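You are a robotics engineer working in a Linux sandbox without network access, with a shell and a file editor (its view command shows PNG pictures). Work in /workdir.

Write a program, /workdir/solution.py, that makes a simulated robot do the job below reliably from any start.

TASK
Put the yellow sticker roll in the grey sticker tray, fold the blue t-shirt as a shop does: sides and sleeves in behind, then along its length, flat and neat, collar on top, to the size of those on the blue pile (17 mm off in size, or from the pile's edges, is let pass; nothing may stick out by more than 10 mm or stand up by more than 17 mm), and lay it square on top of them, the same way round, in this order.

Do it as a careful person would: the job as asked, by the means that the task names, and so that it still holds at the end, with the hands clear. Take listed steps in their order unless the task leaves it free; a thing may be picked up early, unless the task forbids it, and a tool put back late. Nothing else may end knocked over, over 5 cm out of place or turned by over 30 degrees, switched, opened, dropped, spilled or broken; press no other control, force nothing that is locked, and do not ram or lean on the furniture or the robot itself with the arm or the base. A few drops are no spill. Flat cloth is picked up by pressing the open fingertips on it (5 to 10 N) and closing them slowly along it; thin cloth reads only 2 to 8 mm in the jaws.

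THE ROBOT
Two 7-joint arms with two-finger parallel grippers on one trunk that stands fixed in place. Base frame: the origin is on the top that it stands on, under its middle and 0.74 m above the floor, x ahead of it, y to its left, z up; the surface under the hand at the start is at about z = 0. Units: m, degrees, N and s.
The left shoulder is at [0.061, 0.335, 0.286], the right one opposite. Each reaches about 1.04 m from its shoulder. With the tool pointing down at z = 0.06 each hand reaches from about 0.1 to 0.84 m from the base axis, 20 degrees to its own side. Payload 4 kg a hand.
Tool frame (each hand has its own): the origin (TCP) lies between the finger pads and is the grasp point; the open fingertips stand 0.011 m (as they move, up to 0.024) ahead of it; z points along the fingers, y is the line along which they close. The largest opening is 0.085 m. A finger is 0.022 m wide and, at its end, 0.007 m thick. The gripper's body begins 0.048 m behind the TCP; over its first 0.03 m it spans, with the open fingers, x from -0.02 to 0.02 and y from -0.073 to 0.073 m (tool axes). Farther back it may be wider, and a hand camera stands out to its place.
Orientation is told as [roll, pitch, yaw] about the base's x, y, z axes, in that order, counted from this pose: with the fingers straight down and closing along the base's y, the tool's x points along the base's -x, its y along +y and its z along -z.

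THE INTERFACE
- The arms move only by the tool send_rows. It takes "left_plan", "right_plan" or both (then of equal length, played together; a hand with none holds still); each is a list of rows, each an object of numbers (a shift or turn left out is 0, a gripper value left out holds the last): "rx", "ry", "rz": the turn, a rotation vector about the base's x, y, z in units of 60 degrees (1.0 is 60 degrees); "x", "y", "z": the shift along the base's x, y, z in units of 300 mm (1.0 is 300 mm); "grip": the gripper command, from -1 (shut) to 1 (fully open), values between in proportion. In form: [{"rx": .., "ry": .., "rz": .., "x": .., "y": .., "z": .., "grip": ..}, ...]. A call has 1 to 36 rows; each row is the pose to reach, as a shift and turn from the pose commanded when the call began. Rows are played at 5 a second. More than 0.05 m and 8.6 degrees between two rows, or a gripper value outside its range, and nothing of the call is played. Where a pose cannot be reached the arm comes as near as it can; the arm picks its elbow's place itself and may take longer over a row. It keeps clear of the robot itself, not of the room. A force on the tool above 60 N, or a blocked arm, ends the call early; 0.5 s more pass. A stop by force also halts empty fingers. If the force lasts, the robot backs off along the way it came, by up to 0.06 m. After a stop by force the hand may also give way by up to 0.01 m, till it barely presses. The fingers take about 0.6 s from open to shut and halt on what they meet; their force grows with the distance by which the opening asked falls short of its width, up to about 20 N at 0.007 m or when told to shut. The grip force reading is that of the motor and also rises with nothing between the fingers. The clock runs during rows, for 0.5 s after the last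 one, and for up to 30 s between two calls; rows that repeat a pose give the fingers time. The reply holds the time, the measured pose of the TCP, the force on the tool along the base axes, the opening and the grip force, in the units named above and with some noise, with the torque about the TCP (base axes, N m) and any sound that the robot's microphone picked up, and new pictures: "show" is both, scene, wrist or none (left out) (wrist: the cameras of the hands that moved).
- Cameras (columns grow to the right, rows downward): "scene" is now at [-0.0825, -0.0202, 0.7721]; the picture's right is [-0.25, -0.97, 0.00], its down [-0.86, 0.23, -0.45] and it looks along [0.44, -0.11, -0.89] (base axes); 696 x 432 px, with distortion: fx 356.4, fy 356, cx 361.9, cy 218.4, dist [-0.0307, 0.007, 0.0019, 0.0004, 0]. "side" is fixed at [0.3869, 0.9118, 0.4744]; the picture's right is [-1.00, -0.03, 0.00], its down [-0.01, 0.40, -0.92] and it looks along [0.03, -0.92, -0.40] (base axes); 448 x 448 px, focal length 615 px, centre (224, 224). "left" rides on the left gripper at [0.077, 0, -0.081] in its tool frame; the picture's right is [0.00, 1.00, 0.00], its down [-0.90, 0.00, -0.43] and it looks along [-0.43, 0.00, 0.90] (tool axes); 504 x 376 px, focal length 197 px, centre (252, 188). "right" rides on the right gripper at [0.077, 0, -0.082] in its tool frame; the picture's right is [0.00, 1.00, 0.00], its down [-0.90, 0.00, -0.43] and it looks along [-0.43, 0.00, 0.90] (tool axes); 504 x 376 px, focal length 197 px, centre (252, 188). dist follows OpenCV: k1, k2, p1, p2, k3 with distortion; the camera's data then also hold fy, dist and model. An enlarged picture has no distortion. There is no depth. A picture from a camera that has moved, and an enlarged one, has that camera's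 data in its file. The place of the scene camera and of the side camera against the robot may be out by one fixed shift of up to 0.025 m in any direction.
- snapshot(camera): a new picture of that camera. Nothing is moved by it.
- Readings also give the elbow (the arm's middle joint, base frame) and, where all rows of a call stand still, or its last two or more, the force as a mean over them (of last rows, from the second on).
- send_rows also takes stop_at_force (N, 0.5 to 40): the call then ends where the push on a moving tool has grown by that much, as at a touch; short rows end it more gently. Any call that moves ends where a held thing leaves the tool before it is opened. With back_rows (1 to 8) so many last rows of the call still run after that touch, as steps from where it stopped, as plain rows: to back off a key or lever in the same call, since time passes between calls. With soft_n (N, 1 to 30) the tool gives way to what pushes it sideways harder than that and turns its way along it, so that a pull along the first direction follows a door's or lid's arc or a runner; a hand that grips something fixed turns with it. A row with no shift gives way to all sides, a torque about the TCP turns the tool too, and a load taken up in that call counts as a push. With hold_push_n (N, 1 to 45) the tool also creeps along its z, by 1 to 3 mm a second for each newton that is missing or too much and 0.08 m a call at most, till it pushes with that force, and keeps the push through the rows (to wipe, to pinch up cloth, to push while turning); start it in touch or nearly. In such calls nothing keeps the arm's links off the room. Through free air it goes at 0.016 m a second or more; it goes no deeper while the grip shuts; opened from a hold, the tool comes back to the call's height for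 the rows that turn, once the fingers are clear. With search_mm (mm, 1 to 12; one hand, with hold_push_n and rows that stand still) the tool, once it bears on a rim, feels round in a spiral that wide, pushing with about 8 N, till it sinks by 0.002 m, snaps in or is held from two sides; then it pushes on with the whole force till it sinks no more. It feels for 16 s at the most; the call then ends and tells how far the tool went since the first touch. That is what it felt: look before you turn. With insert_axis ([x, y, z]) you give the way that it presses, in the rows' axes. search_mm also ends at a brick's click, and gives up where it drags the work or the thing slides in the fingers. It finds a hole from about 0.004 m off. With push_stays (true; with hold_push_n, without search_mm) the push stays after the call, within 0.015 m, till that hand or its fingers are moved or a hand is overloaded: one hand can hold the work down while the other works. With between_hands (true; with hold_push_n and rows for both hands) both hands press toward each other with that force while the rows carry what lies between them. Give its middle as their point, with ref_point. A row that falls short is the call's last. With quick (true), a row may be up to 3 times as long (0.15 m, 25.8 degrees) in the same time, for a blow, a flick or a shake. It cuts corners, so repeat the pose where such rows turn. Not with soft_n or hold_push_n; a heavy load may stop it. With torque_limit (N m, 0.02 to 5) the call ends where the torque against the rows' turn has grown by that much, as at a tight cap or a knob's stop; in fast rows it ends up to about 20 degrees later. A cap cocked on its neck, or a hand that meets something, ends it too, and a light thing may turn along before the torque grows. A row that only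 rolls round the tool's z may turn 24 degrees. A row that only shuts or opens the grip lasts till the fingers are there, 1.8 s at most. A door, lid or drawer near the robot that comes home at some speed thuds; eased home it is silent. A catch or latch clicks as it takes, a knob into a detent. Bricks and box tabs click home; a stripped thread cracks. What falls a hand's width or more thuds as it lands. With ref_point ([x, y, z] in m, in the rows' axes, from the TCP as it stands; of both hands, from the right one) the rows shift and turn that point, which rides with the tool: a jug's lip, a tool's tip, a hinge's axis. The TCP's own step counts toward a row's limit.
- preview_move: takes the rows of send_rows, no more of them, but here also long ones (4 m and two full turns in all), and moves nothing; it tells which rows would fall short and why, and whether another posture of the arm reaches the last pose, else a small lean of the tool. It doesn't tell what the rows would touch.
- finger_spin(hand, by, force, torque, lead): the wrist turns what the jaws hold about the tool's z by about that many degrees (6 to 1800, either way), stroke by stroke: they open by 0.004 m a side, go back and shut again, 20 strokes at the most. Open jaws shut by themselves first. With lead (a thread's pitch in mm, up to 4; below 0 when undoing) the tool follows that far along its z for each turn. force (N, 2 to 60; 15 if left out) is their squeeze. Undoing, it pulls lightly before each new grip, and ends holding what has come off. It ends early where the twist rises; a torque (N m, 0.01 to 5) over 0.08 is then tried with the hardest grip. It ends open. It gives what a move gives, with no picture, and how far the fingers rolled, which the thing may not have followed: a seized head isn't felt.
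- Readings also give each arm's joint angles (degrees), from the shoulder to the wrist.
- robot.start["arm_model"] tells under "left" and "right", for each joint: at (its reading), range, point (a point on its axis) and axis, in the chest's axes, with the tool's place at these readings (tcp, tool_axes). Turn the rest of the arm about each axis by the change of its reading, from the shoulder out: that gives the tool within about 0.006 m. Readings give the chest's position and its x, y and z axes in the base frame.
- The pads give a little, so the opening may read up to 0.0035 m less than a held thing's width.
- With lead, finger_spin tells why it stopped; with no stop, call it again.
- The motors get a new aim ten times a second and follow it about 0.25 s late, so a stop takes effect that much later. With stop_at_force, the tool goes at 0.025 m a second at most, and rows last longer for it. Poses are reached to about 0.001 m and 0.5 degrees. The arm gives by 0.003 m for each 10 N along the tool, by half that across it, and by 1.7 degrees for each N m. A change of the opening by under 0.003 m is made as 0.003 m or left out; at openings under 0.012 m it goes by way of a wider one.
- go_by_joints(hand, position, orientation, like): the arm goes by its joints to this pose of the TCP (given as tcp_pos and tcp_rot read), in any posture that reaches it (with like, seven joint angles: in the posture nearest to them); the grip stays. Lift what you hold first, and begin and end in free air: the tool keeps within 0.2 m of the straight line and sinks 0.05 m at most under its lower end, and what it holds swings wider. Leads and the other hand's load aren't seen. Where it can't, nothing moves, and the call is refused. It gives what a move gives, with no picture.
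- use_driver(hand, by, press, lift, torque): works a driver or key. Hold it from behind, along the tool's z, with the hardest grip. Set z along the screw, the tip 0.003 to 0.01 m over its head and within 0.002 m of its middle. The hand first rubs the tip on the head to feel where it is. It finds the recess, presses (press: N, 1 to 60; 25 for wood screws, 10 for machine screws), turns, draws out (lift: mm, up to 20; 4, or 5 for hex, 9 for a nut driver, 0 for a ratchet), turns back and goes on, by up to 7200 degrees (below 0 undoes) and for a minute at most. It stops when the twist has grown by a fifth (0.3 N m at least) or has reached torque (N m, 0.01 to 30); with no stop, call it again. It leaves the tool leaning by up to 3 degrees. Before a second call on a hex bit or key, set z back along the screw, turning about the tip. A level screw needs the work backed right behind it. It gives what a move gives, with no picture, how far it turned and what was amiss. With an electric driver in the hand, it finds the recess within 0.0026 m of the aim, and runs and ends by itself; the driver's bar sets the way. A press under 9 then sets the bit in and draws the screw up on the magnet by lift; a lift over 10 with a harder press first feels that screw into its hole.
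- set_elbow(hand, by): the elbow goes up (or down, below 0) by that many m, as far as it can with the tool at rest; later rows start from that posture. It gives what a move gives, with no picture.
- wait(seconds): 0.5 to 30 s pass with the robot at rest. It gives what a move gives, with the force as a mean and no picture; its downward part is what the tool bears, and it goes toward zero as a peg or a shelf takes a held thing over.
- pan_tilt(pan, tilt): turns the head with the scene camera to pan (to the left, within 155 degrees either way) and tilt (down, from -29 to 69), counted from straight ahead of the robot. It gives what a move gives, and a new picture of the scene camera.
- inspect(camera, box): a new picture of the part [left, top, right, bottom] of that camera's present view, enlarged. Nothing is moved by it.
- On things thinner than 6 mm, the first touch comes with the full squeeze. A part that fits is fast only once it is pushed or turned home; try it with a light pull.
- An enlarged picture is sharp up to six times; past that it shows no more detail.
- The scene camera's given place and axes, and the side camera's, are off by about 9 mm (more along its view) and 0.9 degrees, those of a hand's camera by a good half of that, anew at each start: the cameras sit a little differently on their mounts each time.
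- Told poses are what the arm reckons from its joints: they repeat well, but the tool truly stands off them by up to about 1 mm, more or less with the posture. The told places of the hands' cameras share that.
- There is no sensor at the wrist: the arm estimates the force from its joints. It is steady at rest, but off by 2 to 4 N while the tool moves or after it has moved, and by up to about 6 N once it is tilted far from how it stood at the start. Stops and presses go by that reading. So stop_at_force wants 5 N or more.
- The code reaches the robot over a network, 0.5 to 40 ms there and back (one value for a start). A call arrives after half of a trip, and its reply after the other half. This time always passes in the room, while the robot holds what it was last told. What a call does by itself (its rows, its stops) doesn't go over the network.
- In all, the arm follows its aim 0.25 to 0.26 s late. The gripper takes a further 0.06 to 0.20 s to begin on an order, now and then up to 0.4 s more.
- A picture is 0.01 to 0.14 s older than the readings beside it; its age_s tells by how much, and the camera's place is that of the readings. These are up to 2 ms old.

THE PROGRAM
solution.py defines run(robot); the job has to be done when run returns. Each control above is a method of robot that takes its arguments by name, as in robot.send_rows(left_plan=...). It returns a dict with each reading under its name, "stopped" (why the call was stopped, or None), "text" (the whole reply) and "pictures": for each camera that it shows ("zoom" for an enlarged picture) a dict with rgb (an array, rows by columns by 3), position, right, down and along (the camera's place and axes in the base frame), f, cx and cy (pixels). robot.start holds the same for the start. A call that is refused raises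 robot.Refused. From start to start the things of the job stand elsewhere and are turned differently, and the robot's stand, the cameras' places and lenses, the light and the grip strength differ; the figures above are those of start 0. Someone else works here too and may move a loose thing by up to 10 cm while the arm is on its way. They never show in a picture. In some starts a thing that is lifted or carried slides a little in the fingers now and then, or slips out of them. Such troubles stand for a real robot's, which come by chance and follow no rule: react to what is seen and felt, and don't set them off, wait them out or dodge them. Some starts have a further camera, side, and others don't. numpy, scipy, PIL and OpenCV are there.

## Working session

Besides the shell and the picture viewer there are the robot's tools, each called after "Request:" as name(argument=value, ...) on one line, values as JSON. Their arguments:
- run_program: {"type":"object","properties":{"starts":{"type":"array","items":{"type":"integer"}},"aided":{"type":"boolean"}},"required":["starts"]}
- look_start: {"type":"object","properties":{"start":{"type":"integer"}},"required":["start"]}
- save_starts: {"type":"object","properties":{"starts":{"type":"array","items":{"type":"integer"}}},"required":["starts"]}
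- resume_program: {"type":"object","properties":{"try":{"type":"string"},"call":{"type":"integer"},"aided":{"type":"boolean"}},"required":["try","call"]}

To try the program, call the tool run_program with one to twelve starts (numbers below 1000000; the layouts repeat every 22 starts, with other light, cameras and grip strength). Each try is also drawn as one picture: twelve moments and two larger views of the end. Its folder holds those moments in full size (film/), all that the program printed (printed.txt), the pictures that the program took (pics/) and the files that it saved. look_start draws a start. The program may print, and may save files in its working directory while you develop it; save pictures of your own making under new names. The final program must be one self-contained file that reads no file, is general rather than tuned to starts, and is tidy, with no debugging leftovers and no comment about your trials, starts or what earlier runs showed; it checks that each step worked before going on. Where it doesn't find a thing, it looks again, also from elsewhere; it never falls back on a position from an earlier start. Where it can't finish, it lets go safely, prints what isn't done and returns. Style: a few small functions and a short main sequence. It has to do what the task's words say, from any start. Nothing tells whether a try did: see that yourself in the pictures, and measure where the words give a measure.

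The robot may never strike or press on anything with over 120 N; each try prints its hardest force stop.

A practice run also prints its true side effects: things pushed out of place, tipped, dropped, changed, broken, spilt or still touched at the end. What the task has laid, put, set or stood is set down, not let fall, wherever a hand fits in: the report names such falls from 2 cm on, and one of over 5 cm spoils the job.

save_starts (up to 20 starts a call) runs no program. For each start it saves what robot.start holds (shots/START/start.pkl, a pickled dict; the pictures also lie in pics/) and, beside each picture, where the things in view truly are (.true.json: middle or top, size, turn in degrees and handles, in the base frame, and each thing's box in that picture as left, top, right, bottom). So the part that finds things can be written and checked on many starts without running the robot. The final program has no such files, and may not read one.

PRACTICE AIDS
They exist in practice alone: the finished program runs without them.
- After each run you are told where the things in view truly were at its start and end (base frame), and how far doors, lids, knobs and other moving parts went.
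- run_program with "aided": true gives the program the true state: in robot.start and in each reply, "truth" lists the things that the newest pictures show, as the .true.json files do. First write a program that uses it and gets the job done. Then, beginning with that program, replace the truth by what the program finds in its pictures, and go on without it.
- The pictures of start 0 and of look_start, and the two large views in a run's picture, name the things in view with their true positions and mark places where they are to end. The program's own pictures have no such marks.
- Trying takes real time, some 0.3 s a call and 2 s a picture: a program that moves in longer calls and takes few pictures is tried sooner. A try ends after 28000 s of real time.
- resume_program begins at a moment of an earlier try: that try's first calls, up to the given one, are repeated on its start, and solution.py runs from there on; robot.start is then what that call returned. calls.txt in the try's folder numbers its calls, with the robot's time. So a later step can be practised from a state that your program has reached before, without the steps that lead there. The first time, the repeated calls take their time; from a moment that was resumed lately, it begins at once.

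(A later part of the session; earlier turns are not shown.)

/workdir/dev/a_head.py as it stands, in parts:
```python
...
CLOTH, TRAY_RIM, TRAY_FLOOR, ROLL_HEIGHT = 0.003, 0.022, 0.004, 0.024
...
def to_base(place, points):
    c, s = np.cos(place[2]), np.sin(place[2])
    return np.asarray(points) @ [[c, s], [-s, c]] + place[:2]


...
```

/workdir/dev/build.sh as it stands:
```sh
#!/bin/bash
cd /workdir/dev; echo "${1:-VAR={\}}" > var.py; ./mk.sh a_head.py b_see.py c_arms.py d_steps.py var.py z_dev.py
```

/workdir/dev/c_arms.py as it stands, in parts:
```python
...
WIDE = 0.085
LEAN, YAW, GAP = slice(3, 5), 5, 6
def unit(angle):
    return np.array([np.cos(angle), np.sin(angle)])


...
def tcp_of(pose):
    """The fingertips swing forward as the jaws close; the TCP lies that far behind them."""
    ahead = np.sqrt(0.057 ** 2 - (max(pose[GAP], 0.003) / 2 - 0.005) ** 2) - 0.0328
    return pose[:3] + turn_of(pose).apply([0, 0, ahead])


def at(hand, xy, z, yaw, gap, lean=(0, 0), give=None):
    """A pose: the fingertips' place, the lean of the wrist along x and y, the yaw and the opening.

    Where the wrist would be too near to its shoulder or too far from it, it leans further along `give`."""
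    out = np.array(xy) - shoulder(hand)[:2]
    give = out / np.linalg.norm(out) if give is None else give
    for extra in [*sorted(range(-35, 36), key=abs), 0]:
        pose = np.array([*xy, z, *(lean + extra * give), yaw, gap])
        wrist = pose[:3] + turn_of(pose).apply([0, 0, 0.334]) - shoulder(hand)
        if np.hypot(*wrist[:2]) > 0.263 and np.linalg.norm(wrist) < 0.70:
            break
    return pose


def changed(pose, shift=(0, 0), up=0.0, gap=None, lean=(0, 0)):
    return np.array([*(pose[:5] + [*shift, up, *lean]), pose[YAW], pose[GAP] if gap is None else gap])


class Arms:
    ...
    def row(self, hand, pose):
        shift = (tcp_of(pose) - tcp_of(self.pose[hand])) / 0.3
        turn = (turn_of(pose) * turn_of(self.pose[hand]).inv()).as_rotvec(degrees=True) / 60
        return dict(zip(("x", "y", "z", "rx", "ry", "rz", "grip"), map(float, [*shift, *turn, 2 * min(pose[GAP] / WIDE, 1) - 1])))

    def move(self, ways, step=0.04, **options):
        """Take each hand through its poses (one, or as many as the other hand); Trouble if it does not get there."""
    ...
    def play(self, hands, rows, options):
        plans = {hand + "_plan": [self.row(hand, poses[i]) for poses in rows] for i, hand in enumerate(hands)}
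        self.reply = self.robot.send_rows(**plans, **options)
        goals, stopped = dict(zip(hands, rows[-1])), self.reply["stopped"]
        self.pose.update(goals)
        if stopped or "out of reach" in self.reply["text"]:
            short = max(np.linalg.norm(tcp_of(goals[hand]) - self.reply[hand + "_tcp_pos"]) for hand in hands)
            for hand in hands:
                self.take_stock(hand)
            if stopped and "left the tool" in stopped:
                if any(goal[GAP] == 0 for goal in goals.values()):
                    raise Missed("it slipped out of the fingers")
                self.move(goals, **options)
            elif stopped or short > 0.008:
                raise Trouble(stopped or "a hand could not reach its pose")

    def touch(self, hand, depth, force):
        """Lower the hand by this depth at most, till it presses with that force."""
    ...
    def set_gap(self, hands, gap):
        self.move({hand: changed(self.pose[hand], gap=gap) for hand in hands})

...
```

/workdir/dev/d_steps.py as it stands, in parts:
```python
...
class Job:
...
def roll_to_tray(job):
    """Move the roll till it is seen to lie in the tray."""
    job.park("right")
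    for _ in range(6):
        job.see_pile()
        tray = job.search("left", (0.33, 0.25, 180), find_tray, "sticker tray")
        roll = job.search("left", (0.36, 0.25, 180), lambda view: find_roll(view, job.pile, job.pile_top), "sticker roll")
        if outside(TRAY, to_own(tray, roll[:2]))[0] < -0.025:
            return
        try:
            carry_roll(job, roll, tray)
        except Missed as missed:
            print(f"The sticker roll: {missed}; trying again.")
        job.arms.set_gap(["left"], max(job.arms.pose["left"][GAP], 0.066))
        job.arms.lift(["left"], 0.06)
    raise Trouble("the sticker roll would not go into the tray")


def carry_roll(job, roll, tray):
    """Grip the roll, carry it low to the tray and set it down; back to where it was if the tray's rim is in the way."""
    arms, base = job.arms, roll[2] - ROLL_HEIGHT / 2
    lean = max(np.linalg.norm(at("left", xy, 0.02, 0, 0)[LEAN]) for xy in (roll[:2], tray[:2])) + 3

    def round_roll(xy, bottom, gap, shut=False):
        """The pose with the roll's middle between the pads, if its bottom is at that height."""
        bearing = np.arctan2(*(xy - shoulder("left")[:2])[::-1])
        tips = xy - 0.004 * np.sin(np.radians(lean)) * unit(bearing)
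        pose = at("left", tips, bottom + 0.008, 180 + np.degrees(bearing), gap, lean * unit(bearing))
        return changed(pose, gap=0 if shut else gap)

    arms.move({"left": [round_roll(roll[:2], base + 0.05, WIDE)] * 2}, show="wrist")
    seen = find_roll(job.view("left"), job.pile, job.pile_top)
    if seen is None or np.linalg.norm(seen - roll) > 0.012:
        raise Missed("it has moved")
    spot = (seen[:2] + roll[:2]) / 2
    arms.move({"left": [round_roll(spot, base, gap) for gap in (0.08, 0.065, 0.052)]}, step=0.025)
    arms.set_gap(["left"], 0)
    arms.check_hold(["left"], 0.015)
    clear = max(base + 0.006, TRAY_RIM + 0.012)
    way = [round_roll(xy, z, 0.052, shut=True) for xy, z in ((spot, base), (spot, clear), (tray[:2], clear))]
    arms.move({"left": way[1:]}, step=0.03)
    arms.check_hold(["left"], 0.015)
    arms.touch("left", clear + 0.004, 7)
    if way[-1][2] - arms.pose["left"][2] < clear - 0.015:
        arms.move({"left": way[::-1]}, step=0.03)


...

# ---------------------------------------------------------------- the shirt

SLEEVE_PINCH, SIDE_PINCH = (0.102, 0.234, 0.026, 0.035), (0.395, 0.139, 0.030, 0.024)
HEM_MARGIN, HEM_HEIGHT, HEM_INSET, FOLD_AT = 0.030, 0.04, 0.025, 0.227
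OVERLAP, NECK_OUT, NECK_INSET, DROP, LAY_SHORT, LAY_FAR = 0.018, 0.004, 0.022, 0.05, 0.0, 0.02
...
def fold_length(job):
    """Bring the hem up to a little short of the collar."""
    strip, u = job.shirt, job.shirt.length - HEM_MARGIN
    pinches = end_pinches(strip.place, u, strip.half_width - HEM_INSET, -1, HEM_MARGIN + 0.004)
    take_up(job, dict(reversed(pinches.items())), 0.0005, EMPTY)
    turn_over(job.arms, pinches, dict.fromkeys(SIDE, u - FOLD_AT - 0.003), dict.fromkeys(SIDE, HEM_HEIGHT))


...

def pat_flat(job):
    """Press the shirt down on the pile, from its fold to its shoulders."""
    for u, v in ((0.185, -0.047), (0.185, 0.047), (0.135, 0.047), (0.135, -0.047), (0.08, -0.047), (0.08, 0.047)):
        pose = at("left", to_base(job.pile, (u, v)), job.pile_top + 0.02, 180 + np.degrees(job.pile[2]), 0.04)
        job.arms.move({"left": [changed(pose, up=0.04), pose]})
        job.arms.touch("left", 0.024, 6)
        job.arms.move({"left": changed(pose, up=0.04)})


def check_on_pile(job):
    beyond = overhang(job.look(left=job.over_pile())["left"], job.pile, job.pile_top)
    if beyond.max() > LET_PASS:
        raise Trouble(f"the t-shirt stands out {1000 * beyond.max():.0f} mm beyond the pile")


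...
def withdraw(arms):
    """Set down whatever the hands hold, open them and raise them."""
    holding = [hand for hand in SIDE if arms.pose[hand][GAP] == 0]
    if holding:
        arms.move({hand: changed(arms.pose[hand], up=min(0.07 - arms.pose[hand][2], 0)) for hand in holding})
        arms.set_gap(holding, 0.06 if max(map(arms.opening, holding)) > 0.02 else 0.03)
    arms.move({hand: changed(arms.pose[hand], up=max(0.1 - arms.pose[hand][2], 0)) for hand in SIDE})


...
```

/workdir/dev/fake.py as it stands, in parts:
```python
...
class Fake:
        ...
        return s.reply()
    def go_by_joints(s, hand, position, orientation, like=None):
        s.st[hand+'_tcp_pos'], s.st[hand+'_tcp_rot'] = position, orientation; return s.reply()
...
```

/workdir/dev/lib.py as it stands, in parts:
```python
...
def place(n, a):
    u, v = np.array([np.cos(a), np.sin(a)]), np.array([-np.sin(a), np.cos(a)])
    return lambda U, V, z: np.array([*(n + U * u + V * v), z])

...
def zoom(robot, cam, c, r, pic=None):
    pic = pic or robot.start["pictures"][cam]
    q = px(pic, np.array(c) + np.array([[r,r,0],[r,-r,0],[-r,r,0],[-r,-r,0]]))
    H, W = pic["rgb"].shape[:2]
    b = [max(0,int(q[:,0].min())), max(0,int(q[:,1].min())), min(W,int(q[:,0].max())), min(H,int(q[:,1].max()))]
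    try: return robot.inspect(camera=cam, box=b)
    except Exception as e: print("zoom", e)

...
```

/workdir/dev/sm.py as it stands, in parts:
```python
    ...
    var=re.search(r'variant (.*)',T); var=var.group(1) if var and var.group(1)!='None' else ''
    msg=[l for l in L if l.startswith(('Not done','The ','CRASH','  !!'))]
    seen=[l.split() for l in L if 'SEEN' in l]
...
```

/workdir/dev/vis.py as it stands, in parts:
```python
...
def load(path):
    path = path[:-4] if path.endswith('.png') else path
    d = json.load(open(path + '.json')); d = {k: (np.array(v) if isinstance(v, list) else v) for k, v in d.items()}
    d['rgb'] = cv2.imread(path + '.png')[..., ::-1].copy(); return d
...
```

View /workdir/pics/m.png

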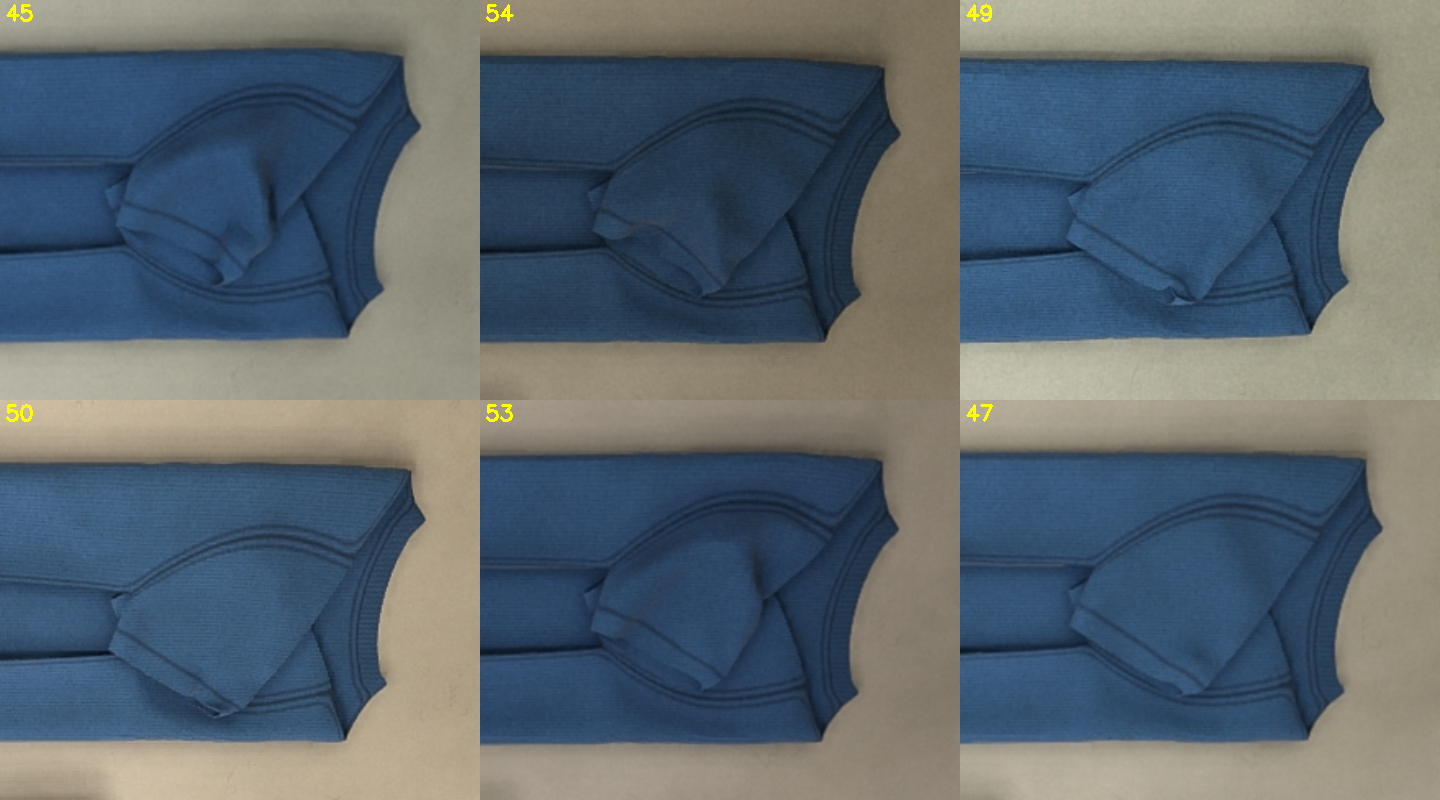

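```bash
cd /workdir/dev && python3 - <<'E'
def sub(f,a,b):
    s=open(f).read(); assert s.count(a)==1,(f,a,s.count(a)); open(f,'w').write(s.replace(a,b))
sub('c_arms.py','(max(pose[GAP], 0.003) / 2 - 0.005)','(max(abs(pose[GAP]), 0.003) / 2 - 0.005)')
sub('c_arms.py','2 * min(pose[GAP] / WIDE, 1) - 1','2 * np.clip(pose[GAP] / WIDE, 0, 1) - 1')
sub('c_arms.py','any(goal[GAP] == 0 for','any(goal[GAP] <= 0 for')
sub('c_arms.py','''    Where the wrist would be''','''    An opening below 0 means shut on a thing of that width.  Where the wrist would be''')
sub('c_arms.py','too near to its shoulder or too far from it, it leans','too near to its shoulder or\n    too far from it, it leans')
sub('d_steps.py','arms.pose[hand][GAP] == 0]','arms.pose[hand][GAP] <= 0]')
sub('d_steps.py','''    def round_roll(xy, bottom, gap, shut=False):''','''    def round_roll(xy, bottom, gap):''')
sub('d_steps.py','''        pose = at("left", tips, bottom + 0.008, 180 + np.degrees(bearing), gap, lean * unit(bearing))
        return changed(pose, gap=0 if shut else gap)
''','''        return at("left", tips, bottom + 0.008, 180 + np.degrees(bearing), gap, lean * unit(bearing))
''')
sub('d_steps.py','arms.set_gap(["left"], 0)\n','arms.set_gap(["left"], -0.052)\n')
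sub('d_steps.py','round_roll(xy, z, 0.052, shut=True)','round_roll(xy, z, -0.052)')
sub('d_steps.py','clear = max(base + 0.006, TRAY_RIM + 0.012)','clear = max(base + 0.007, TRAY_RIM + 0.012)')
sub('d_steps.py','max(job.arms.pose["left"][GAP], 0.066)','max(job.arms.pose["left"][GAP], 0.07)')
s=open('d_steps.py').read()
a=s.index('def pat_flat'); b=s.index('def check_on_pile')
s=s[:a]+'''def pat_flat(job):
    """Press the shirt down on the pile, from its fold to its shoulders."""
    pat(job.arms, "left", job.pile, job.pile_top, [(u, v) for u in (0.185, 0.135, 0.08) for v in (-0.047, 0.047)])


'''+s[b:]
s=s.replace('''# ---------------------------------------------------------------- the shirt
''','''def pat(arms, hand, place, base, spots):
    """Press the cloth down at these spots (u, v) with the open fingertips."""
    for spot in spots:
        pose = at(hand, to_base(place, spot), base + 0.02, 180 + np.degrees(place[2]), 0.04)
        arms.move({hand: [changed(pose, up=0.04), pose]})
        arms.touch(hand, 0.022, 6)
        arms.move({hand: changed(pose, up=0.04)})


# ---------------------------------------------------------------- the shirt
''')
s=s.replace('''    """Bring the hem up to a little short of the collar."""
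''','''    """Press the sleeves down, and bring the hem up to a little short of the collar."""
    if PAT_SLEEVES: pat(job.arms, "right", job.shirt.place, 0.002, [(0.085, -0.01), (0.14, 0)])
''').replace('HEM_MARGIN, HEM_HEIGHT, HEM_INSET, FOLD_AT =','PAT_SLEEVES = 1\nHEM_MARGIN, HEM_HEIGHT, HEM_INSET, FOLD_AT =')
open('d_steps.py','w').write(s)
E
cd /workdir; dev/build.sh 'PROFILE=1
VAR={0:dict(PAT_SLEEVES=0),9:dict(PAT_SLEEVES=0),11:dict(PAT_SLEEVES=0),3:dict(DROP=0.04),4:dict(DROP=0.04),7:dict(FOLD_AT=0.231),8:dict(FOLD_AT=0.231)}' && python3 dev/fake.py 0; grep -c Traceback /tmp/fake/log.txt; grep "^end" /tmp/fake/log.txt
```

```text
ok
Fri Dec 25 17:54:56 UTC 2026
dry run 0 calls 98 time 188
0
```

Request:
run_program(starts=[66,67,68,69,70,71,72,73,74,75,76,77], aided=true)

```text
start 66: the program ran to its end; ended at 242 s after 108 calls; force stops 0; side effects: none; picture: runs/023_start66/film.png
truly, at the start (base frame, m): yellow sticker roll middle [0.539, 0.252, 0.054], turned 94.0 degrees; day tray top [0.266, 0.289, 0.004], turned 103.0 degrees; blue t-shirt middle [0.389, -0.1, 0.002], its own corners (two of the hem, then the upper outer ends) [[0.62, 0.067, 0.002], [0.62, -0.266, 0.002], [0.274, -0.352, 0.003], [0.274, 0.152, 0.003]], the middle of its top edge [0.186, -0.1, 0.002], 100% lying open; folded blue t-shirt middle [0.513, 0.246, 0.031], turned 95.0 degrees; folded blue t-shirt middle [0.511, 0.251, 0.01], turned 93.0 degrees; grey sticker tray middle [0.266, 0.289, 0.011], turned 103.0 degrees; pliers middle [0.27, 0.588, 0.068], turned 170.0 degrees
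truly, at the end (base frame, m): yellow sticker roll middle [0.267, 0.29, 0.016], turned 92.0 degrees; day tray top [0.266, 0.289, 0.004], turned 103.0 degrees; blue t-shirt middle [0.523, 0.249, 0.051], its own corners (two of the hem, then the upper outer ends) [[0.437, 0.2, 0.05], [0.416, 0.275, 0.052], [0.496, 0.192, 0.051], [0.505, 0.297, 0.056]], the middle of its top edge [0.417, 0.238, 0.049], 27% lying open; folded blue t-shirt middle [0.513, 0.245, 0.031], turned 95.0 degrees; folded blue t-shirt middle [0.511, 0.251, 0.01], turned 93.0 degrees; grey sticker tray middle [0.266, 0.289, 0.011], turned 103.0 degrees
The t-shirt: the fingers are empty; trying again.

start 67: the program ran to its end; ended at 226 s after 104 calls; force stops 0; side effects: none; picture: runs/023_start67/film.png
truly, at the start (base frame, m): yellow sticker roll middle [0.475, 0.289, 0.054], turned 96.0 degrees; day tray top [0.227, 0.338, 0.004], turned 99.0 degrees; blue t-shirt middle [0.372, -0.134, 0.002], its own corners (two of the hem, then the upper outer ends) [[0.596, 0.042, 0.002], [0.61, -0.29, 0.002], [0.268, -0.391, 0.003], [0.246, 0.113, 0.003]], the middle of its top edge [0.169, -0.143, 0.002], 100% lying open; folded blue t-shirt middle [0.449, 0.281, 0.031], turned 98.0 degrees; folded blue t-shirt middle [0.447, 0.285, 0.01], turned 95.0 degrees; pliers middle [0.22, 0.588, 0.068], turned 170.0 degrees; grey sticker tray middle [0.227, 0.338, 0.011], turned 99.0 degrees
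truly, at the end (base frame, m): yellow sticker roll middle [0.227, 0.341, 0.016], turned 106.0 degrees; day tray top [0.227, 0.338, 0.004], turned 99.0 degrees; blue t-shirt middle [0.456, 0.285, 0.052], its own corners (two of the hem, then the upper outer ends) [[0.362, 0.236, 0.058], [0.351, 0.305, 0.052], [0.432, 0.231, 0.053], [0.425, 0.339, 0.056]], the middle of its top edge [0.347, 0.268, 0.05], 27% lying open; folded blue t-shirt middle [0.449, 0.282, 0.031], turned 98.0 degrees; folded blue t-shirt middle [0.447, 0.285, 0.01], turned 95.0 degrees; grey sticker tray middle [0.227, 0.338, 0.011], turned 99.0 degrees

start 68: the program ran to its end; ended at 235 s after 105 calls; force stops 0; side effects: none; picture: runs/023_start68/film.png
truly, at the start (base frame, m): yellow sticker roll middle [0.531, 0.292, 0.054], turned 93.0 degrees; day tray top [0.185, 0.23, 0.004], turned 97.0 degrees; blue t-shirt middle [0.363, -0.133, 0.002], its own corners (two of the hem, then the upper outer ends) [[0.591, 0.038, 0.002], [0.598, -0.295, 0.002], [0.253, -0.388, 0.003], [0.243, 0.117, 0.003]], the middle of its top edge [0.16, -0.137, 0.002], 100% lying open; folded blue t-shirt middle [0.505, 0.285, 0.031], turned 94.0 degrees; folded blue t-shirt middle [0.503, 0.292, 0.01], turned 91.0 degrees; pliers middle [0.27, 0.588, 0.068], turned 170.0 degrees; grey sticker tray middle [0.185, 0.23, 0.011], turned 97.0 degrees; steel parts dish middle [0.29, 0.74, 0.081], turned 90.0 degrees
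truly, at the end (base frame, m): yellow sticker roll middle [0.184, 0.231, 0.016], turned 59.0 degrees; day tray top [0.185, 0.23, 0.004], turned 97.0 degrees; blue t-shirt middle [0.508, 0.288, 0.052], its own corners (two of the hem, then the upper outer ends) [[0.405, 0.253, 0.05], [0.406, 0.324, 0.05], [0.478, 0.239, 0.053], [0.482, 0.346, 0.056]], the middle of its top edge [0.399, 0.277, 0.046], 28% lying open; folded blue t-shirt middle [0.505, 0.285, 0.031], turned 94.0 degrees; folded blue t-shirt middle [0.503, 0.292, 0.01], turned 91.0 degrees

start 69: the program ran to its end; ended at 232 s after 104 calls; force stops 0; side effects: none; picture: runs/023_start69/film.png
truly, at the start (base frame, m): yellow sticker roll middle [0.532, 0.219, 0.054], turned 94.0 degrees; day tray top [0.222, 0.251, 0.004], turned 120.0 degrees; blue t-shirt middle [0.362, -0.177, 0.002], its own corners (two of the hem, then the upper outer ends) [[0.601, -0.021, 0.002], [0.585, -0.354, 0.002], [0.235, -0.423, 0.003], [0.259, 0.081, 0.003]], the middle of its top edge [0.159, -0.167, 0.002], 100% lying open; folded blue t-shirt middle [0.506, 0.212, 0.031], turned 95.0 degrees; folded blue t-shirt middle [0.504, 0.217, 0.01], turned 93.0 degrees; pliers middle [0.27, 0.538, 0.068], turned 170.0 degrees; grey sticker tray middle [0.222, 0.251, 0.011], turned 120.0 degrees
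truly, at the end (base frame, m): yellow sticker roll middle [0.22, 0.25, 0.016], turned 79.0 degrees; day tray top [0.222, 0.251, 0.004], turned 120.0 degrees; blue t-shirt middle [0.515, 0.217, 0.052], its own corners (two of the hem, then the upper outer ends) [[0.423, 0.168, 0.057], [0.414, 0.239, 0.051], [0.487, 0.163, 0.052], [0.487, 0.271, 0.055]], the middle of its top edge [0.408, 0.203, 0.044], 28% lying open; folded blue t-shirt middle [0.506, 0.212, 0.031], turned 95.0 degrees; folded blue t-shirt middle [0.504, 0.217, 0.01], turned 93.0 degrees; grey sticker tray middle [0.222, 0.251, 0.011], turned 120.0 degrees

start 70: the program ran to its end; ended at 234 s after 104 calls; force stops 0; side effects: none; picture: runs/023_start70/film.png
truly, at the start (base frame, m): yellow sticker roll middle [0.495, 0.292, 0.054], turned 88.0 degrees; day tray top [0.207, 0.333, 0.004], turned 68.0 degrees; blue t-shirt middle [0.342, -0.145, 0.002], its own corners (two of the hem, then the upper outer ends) [[0.573, 0.022, 0.002], [0.574, -0.311, 0.002], [0.228, -0.397, 0.003], [0.227, 0.107, 0.003]], the middle of its top edge [0.139, -0.145, 0.002], 100% lying open; folded blue t-shirt middle [0.469, 0.288, 0.031], turned 89.0 degrees; folded blue t-shirt middle [0.47, 0.298, 0.01], turned 87.0 degrees; pliers middle [0.22, 0.588, 0.068], turned 170.0 degrees; grey sticker tray middle [0.207, 0.333, 0.011], turned 68.0 degrees; steel parts dish middle [0.24, 0.74, 0.081], turned 90.0 degrees
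truly, at the end (base frame, m): yellow sticker roll middle [0.205, 0.333, 0.016], turned 92.0 degrees; day tray top [0.207, 0.333, 0.004], turned 68.0 degrees; blue t-shirt middle [0.483, 0.29, 0.052], its own corners (two of the hem, then the upper outer ends) [[0.378, 0.25, 0.051], [0.38, 0.325, 0.057], [0.47, 0.244, 0.056], [0.469, 0.335, 0.055]], the middle of its top edge [0.377, 0.29, 0.049], 27% lying open; folded blue t-shirt middle [0.469, 0.288, 0.031], turned 89.0 degrees; folded blue t-shirt middle [0.47, 0.298, 0.01], turned 87.0 degrees; grey sticker tray middle [0.207, 0.333, 0.011], turned 68.0 degrees

start 71: the program ran to its end; ended at 226 s after 105 calls; force stops 0; side effects: none; picture: runs/023_start71/film.png
truly, at the start (base frame, m): yellow sticker roll middle [0.53, 0.257, 0.054], turned 87.0 degrees; day tray top [0.271, 0.249, 0.004], turned 77.0 degrees; blue t-shirt middle [0.377, -0.14, 0.002], its own corners (two of the hem, then the upper outer ends) [[0.623, 0.004, 0.002], [0.592, -0.327, 0.002], [0.239, -0.381, 0.003], [0.286, 0.122, 0.003]], the middle of its top edge [0.175, -0.122, 0.002], 100% lying open; folded blue t-shirt middle [0.504, 0.253, 0.031], turned 88.0 degrees; folded blue t-shirt middle [0.506, 0.264, 0.01], turned 86.0 degrees; grey sticker tray middle [0.271, 0.249, 0.011], turned 77.0 degrees; pliers middle [0.27, 0.588, 0.068], turned 170.0 degrees
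truly, at the end (base frame, m): yellow sticker roll middle [0.27, 0.25, 0.016], turned 76.0 degrees; day tray top [0.271, 0.249, 0.004], turned 77.0 degrees; blue t-shirt middle [0.511, 0.257, 0.052], its own corners (two of the hem, then the upper outer ends) [[0.407, 0.217, 0.052], [0.415, 0.296, 0.053], [0.482, 0.207, 0.052], [0.495, 0.305, 0.059]], the middle of its top edge [0.404, 0.258, 0.049], 28% lying open; folded blue t-shirt middle [0.504, 0.253, 0.031], turned 88.0 degrees; folded blue t-shirt middle [0.505, 0.264, 0.01], turned 86.0 degrees; grey sticker tray middle [0.271, 0.249, 0.011], turned 77.0 degrees

start 72: the program ran to its end; ended at 230 s after 104 calls; force stops 0; side effects: none; picture: runs/023_start72/film.png
truly, at the start (base frame, m): yellow sticker roll middle [0.493, 0.213, 0.054], turned 91.0 degrees; day tray top [0.238, 0.244, 0.004], turned 76.0 degrees; blue t-shirt middle [0.313, -0.141, 0.002], its own corners (two of the hem, then the upper outer ends) [[0.528, 0.046, 0.002], [0.559, -0.285, 0.002], [0.221, -0.402, 0.003], [0.176, 0.1, 0.003]], the middle of its top edge [0.111, -0.159, 0.002], 100% lying open; folded blue t-shirt middle [0.467, 0.208, 0.031], turned 92.0 degrees; folded blue t-shirt middle [0.468, 0.216, 0.01], turned 89.0 degrees; grey sticker tray middle [0.238, 0.244, 0.011], turned 76.0 degrees
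truly, at the end (base frame, m): yellow sticker roll middle [0.235, 0.244, 0.016], turned 78.0 degrees; day tray top [0.238, 0.244, 0.004], turned 76.0 degrees; blue t-shirt middle [0.478, 0.213, 0.052], its own corners (two of the hem, then the upper outer ends) [[0.385, 0.168, 0.051], [0.377, 0.243, 0.051], [0.45, 0.165, 0.056], [0.459, 0.267, 0.055]], the middle of its top edge [0.367, 0.204, 0.043], 28% lying open; folded blue t-shirt middle [0.467, 0.208, 0.031], turned 92.0 degrees; folded blue t-shirt middle [0.468, 0.216, 0.01], turned 89.0 degrees; grey sticker tray middle [0.238, 0.244, 0.011], turned 76.0 degrees

start 73: the program ran to its end; ended at 230 s after 105 calls; force stops 0; side effects: none; picture: runs/023_start73/film.png
truly, at the start (base frame, m): yellow sticker roll middle [0.52, 0.192, 0.054], turned 79.0 degrees; day tray top [0.176, 0.225, 0.004], turned 82.0 degrees; blue t-shirt middle [0.38, -0.191, 0.002], its own corners (two of the hem, then the upper outer ends) [[0.629, -0.052, 0.002], [0.591, -0.383, 0.002], [0.238, -0.429, 0.003], [0.294, 0.072, 0.003]], the middle of its top edge [0.178, -0.169, 0.002], 100% lying open; folded blue t-shirt middle [0.493, 0.193, 0.031], turned 80.0 degrees; folded blue t-shirt middle [0.496, 0.205, 0.01], turned 77.0 degrees; grey sticker tray middle [0.176, 0.225, 0.011], turned 82.0 degrees; pliers middle [0.27, 0.538, 0.068], turned 170.0 degrees
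truly, at the end (base frame, m): yellow sticker roll middle [0.174, 0.226, 0.016], turned 53.0 degrees; day tray top [0.176, 0.225, 0.004], turned 82.0 degrees; blue t-shirt middle [0.503, 0.194, 0.052], its own corners (two of the hem, then the upper outer ends) [[0.406, 0.172, 0.057], [0.415, 0.245, 0.052], [0.467, 0.149, 0.053], [0.485, 0.244, 0.055]], the middle of its top edge [0.392, 0.207, 0.043], 28% lying open; folded blue t-shirt middle [0.493, 0.193, 0.031], turned 80.0 degrees; folded blue t-shirt middle [0.496, 0.205, 0.01], turned 77.0 degrees

start 74: the program ran to its end; ended at 224 s after 104 calls; force stops 0; side effects: none; picture: runs/023_start74/film.png
truly, at the start (base frame, m): yellow sticker roll middle [0.523, 0.24, 0.054], turned 93.0 degrees; day tray top [0.195, 0.248, 0.004], turned 87.0 degrees; blue t-shirt middle [0.389, -0.192, 0.002], its own corners (two of the hem, then the upper outer ends) [[0.631, -0.042, 0.002], [0.609, -0.374, 0.002], [0.257, -0.436, 0.003], [0.291, 0.067, 0.003]], the middle of its top edge [0.187, -0.179, 0.002], 100% lying open; folded blue t-shirt middle [0.497, 0.234, 0.031], turned 94.0 degrees; folded blue t-shirt middle [0.496, 0.24, 0.01], turned 91.0 degrees; grey sticker tray middle [0.195, 0.248, 0.011], turned 87.0 degrees; pliers middle [0.27, 0.538, 0.068], turned 170.0 degrees
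truly, at the end (base frame, m): yellow sticker roll middle [0.204, 0.256, 0.016], turned 73.0 degrees; day tray top [0.2, 0.255, 0.004], turned 87.0 degrees; blue t-shirt middle [0.528, 0.236, 0.051], its own corners (two of the hem, then the upper outer ends) [[0.422, 0.186, 0.052], [0.42, 0.268, 0.051], [0.528, 0.196, 0.05], [0.503, 0.288, 0.056]], the middle of its top edge [0.424, 0.237, 0.05], 28% lying open; folded blue t-shirt middle [0.497, 0.234, 0.031], turned 94.0 degrees; folded blue t-shirt middle [0.495, 0.24, 0.01], turned 91.0 degrees

start 75: the program ran to its end; ended at 225 s after 99 calls; force stops 0; side effects: none; picture: runs/023_start75/film.png
truly, at the start (base frame, m): yellow sticker roll middle [0.529, 0.233, 0.054], turned 97.0 degrees; day tray top [0.268, 0.228, 0.004], turned 106.0 degrees; blue t-shirt middle [0.369, -0.179, 0.002], its own corners (two of the hem, then the upper outer ends) [[0.591, 0.0, 0.002], [0.609, -0.333, 0.002], [0.268, -0.437, 0.003], [0.241, 0.067, 0.003]], the middle of its top edge [0.166, -0.19, 0.002], 100% lying open; folded blue t-shirt middle [0.504, 0.225, 0.031], turned 99.0 degrees; folded blue t-shirt middle [0.502, 0.228, 0.01], turned 96.0 degrees; grey sticker tray middle [0.268, 0.228, 0.011], turned 106.0 degrees
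truly, at the end (base frame, m): yellow sticker roll middle [0.264, 0.229, 0.016], turned 81.0 degrees; day tray top [0.268, 0.228, 0.004], turned 106.0 degrees; blue t-shirt middle [0.518, 0.232, 0.052], its own corners (two of the hem, then the upper outer ends) [[0.413, 0.175, 0.06], [0.408, 0.256, 0.05], [0.5, 0.179, 0.051], [0.492, 0.284, 0.054]], the middle of its top edge [0.42, 0.215, 0.048], 28% lying open; folded blue t-shirt middle [0.504, 0.225, 0.031], turned 99.0 degrees; folded blue t-shirt middle [0.502, 0.228, 0.01], turned 96.0 degrees; grey sticker tray middle [0.268, 0.228, 0.011], turned 106.0 degrees

start 76: the program ran to its end; ended at 228 s after 104 calls; force stops 0; side effects: none; picture: runs/023_start76/film.png
truly, at the start (base frame, m): yellow sticker roll middle [0.542, 0.221, 0.054], turned 88.0 degrees; day tray top [0.245, 0.208, 0.004], turned 88.0 degrees; blue t-shirt middle [0.331, -0.171, 0.002], its own corners (two of the hem, then the upper outer ends) [[0.559, 0.0, 0.002], [0.566, -0.332, 0.002], [0.222, -0.426, 0.003], [0.211, 0.079, 0.003]], the middle of its top edge [0.128, -0.175, 0.002], 100% lying open; folded blue t-shirt middle [0.516, 0.217, 0.031], turned 90.0 degrees; folded blue t-shirt middle [0.517, 0.226, 0.01], turned 87.0 degrees; grey sticker tray middle [0.245, 0.208, 0.011], turned 88.0 degrees; pliers middle [0.27, 0.538, 0.068], turned 170.0 degrees
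truly, at the end (base frame, m): yellow sticker roll middle [0.25, 0.206, 0.016], turned 69.0 degrees; day tray top [0.245, 0.208, 0.004], turned 88.0 degrees; blue t-shirt middle [0.53, 0.219, 0.051], its own corners (two of the hem, then the upper outer ends) [[0.425, 0.174, 0.052], [0.424, 0.252, 0.058], [0.502, 0.163, 0.051], [0.507, 0.27, 0.056]], the middle of its top edge [0.428, 0.216, 0.049], 27% lying open; folded blue t-shirt middle [0.516, 0.217, 0.031], turned 90.0 degrees; folded blue t-shirt middle [0.517, 0.226, 0.01], turned 87.0 degrees; grey sticker tray middle [0.245, 0.208, 0.011], turned 88.0 degrees

start 77: the program ran to its end; ended at 216 s after 95 calls; force stops 0; side effects: none; picture: runs/023_start77/film.png
truly, at the start (base frame, m): yellow sticker roll middle [0.522, 0.201, 0.054], turned 97.0 degrees; day tray top [0.216, 0.253, 0.004], turned 69.0 degrees; blue t-shirt middle [0.406, -0.174, 0.002], its own corners (two of the hem, then the upper outer ends) [[0.636, -0.006, 0.002], [0.639, -0.339, 0.002], [0.293, -0.427, 0.003], [0.289, 0.077, 0.003]], the middle of its top edge [0.203, -0.175, 0.002], 100% lying open; folded blue t-shirt middle [0.497, 0.193, 0.031], turned 98.0 degrees; folded blue t-shirt middle [0.495, 0.196, 0.01], turned 95.0 degrees; grey sticker tray middle [0.216, 0.253, 0.011], turned 69.0 degrees; pliers middle [0.27, 0.538, 0.068], turned 170.0 degrees
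truly, at the end (base frame, m): yellow sticker roll middle [0.212, 0.253, 0.016], turned 85.0 degrees; day tray top [0.216, 0.253, 0.004], turned 69.0 degrees; blue t-shirt middle [0.503, 0.194, 0.052], its own corners (two of the hem, then the upper outer ends) [[0.403, 0.14, 0.049], [0.403, 0.224, 0.051], [0.472, 0.148, 0.051], [0.489, 0.233, 0.06]], the middle of its top edge [0.396, 0.176, 0.045], 28% lying open; folded blue t-shirt middle [0.497, 0.193, 0.031], turned 98.0 degrees; folded blue t-shirt middle [0.495, 0.196, 0.01], turned 95.0 degrees; grey sticker tray middle [0.216, 0.253, 0.011], turned 69.0 degrees
```

```bash
cd /workdir && sed -i "s/msg=\[l for l in L if l.startswith(('Not done','The ','CRASH','  !!'))\]/msg=[l for l in L if l.startswith(('Not done','The ','CRASH','  !!')) and 'as much as was asked' not in l]/" dev/sm.py && dev/sm.py 023
```

```text
66 {'PAT_SLEEVES': 0} top 76>68 neck [3,1] near [[8,-90],[0,93]] far [[211,-85],[200,101]] hem [20,5] | pileerr [2,6] -0.2 over [-3,-4,-2,2] | spun 172.4 [0.2193, 0.0932, 0.0052] elb (-0.317, 6)
      The t-shirt: the fingers are empty; trying again.
67  top 79>78 neck [-3,0] near [[7,-87],[2,91]] far [[204,-90],[200,94]] hem [7,6] | pileerr [0,4] -0.6 over [-1,-5,-6,-1] | spun 174.4 [0.2256, 0.0933, 0.0042] elb (-0.319, 6)
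68  top 75>72 neck [-7,-1] near [[3,-90],[5,103]] far [[200,-89],[206,88]] hem [-2,3] | pileerr [1,5] -0.2 over [5,-8,-3,5] | spun 174.7 [0.2285, 0.091, 0.0058] elb (-0.319, 6)
        !! stopped in row 2 (left hand): the held thing left the tool; the commanded pose is now the measured one
69 {'DROP': 0.04} top 75>69 neck [1,0] near [[15,-95],[4,92]] far [[211,-84],[200,99]] hem [13,10] | pileerr [3,2] 0.3 over [-1,-2,-3,2] | spun 175.8 [0.2286, 0.0923, 0.0027] elb (-0.332, 30)
70 {'DROP': 0.04} top 75>70 neck [7,0] near [[7,-94],[5,95]] far [[205,-90],[206,98]] hem [9,10] | pileerr [-1,3] 0.0 over [-7,-1,-1,0] | spun 175.1 [0.2232, 0.0937, 0.0028] elb (-0.332, 30)
71  top 72>70 neck [-1,2] near [[2,-93],[2,100]] far [[204,-87],[201,100]] hem [4,9] | pileerr [0,6] 0.3 over [-1,-6,-1,2] | spun 173.8 [0.2245, 0.0954, 0.0044] elb (-0.318, 6)
        !! stopped in row 2 (left hand): the held thing left the tool; the commanded pose is now the measured one
72  top 73>71 neck [-1,-1] near [[16,-100],[4,90]] far [[214,-85],[202,101]] hem [16,11] | pileerr [0,2] 0.2 over [-1,0,3,7] | spun 174.9 [0.2259, 0.0927, 0.0035] elb (-0.341, 30)
73 {'FOLD_AT': 0.231} top 75>72 neck [-2,-4] near [[7,-88],[3,85]] far [[208,-87],[206,96]] hem [17,14] | pileerr [3,2] 0.0 over [-1,0,-2,2] | spun 175.8 [0.2318, 0.0924, 0.0031] elb (-0.33, 30)
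        !! stopped in row 2 (left hand): the held thing left the tool; the commanded pose is now the measured one
74 {'FOLD_AT': 0.231} top 75>70 neck [27,8] near [[21,-97],[21,93]] far [[218,-94],[227,90]] hem [21,25] | pileerr [7,3] -1.1 over [-12,13,4,1] | spun 175.6 [0.2201, 0.0946, 0.0043] elb (-0.324, 30)
75 {'PAT_SLEEVES': 0} top 76>72 neck [15,3] near [[4,-90],[9,101]] far [[209,-85],[215,91]] hem [2,10] | pileerr [2,3] -0.3 over [-12,1,-4,4] | spun 174.2 [0.2255, 0.0916, 0.0085] elb (-0.341, 56)
        !! stopped in row 2 (left hand): the held thing left the tool; the commanded pose is now the measured one
76  top 74>68 neck [12,-1] near [[8,-96],[6,95]] far [[214,-89],[204,98]] hem [8,8] | pileerr [0,3] -0.3 over [-9,2,1,1] | spun 174.3 [0.2241, 0.0939, 0.0031] elb (-0.364, 1)
77 {'PAT_SLEEVES': 0} top 78>73 neck [-3,-3] near [[-2,-93],[7,96]] far [[199,-91],[203,91]] hem [-1,11] | pileerr [1,2] 0.1 over [-1,-6,2,0] | spun 174.3 [0.2281, 0.0943, 0.0037] elb (-0.338, 1)
        !! stopped in row 14 (right hand): the arm was blocked (upper arm on something outside); the commanded pose is now the measured one
```

```bash
cd /workdir && cat > dev/fin.py <<'E'
#!/usr/bin/env python3
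# fin.py run cols starts... : top view (and profile) of the end
import cv2,glob,numpy as np,sys,json,os
run,cols=sys.argv[1],int(sys.argv[2]); ims=[]; prof=os.environ.get('P')
for s in sys.argv[3:] or sorted((d.split('start')[-1] for d in glob.glob(f'/workdir/runs/{run}_start*')),key=int):
    fs=sorted(glob.glob(f'/workdir/runs/{run}_start{s}/pics/*zoom.png'))
    low=[f for f in fs if json.load(open(f[:-4]+'.json'))['position'][2]<0.2]; top=[f for f in fs if f not in low][-1]
    if prof:
        if not low: continue
        im=cv2.rotate(cv2.imread(low[-1]),cv2.ROTATE_180); h,w=im.shape[:2]; im=cv2.resize(im[int(h*.25):int(h*.75),int(w*.05):int(w*.95)],(520,216),interpolation=cv2.INTER_AREA)
    else:
        im=cv2.imread(top); h,w=im.shape[:2]; im=cv2.resize(im[int(h*.08):int(h*.96),int(w*.12):int(w*.86)],(380,340),interpolation=cv2.INTER_AREA)
    cv2.putText(im,str(s),(5,20),0,0.7,(0,255,255),2); ims.append(im)
while len(ims)%cols: ims.append(np.zeros_like(ims[0]))
cv2.imwrite('/workdir/pics/'+('p' if prof else 'm')+'.png',np.vstack([np.hstack(ims[i:i+cols]) for i in range(0,len(ims),cols)]))
E
chmod +x dev/fin.py; dev/fin.py 023 4; P=1 dev/fin.py 023 3
```

```text
(no output)
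```

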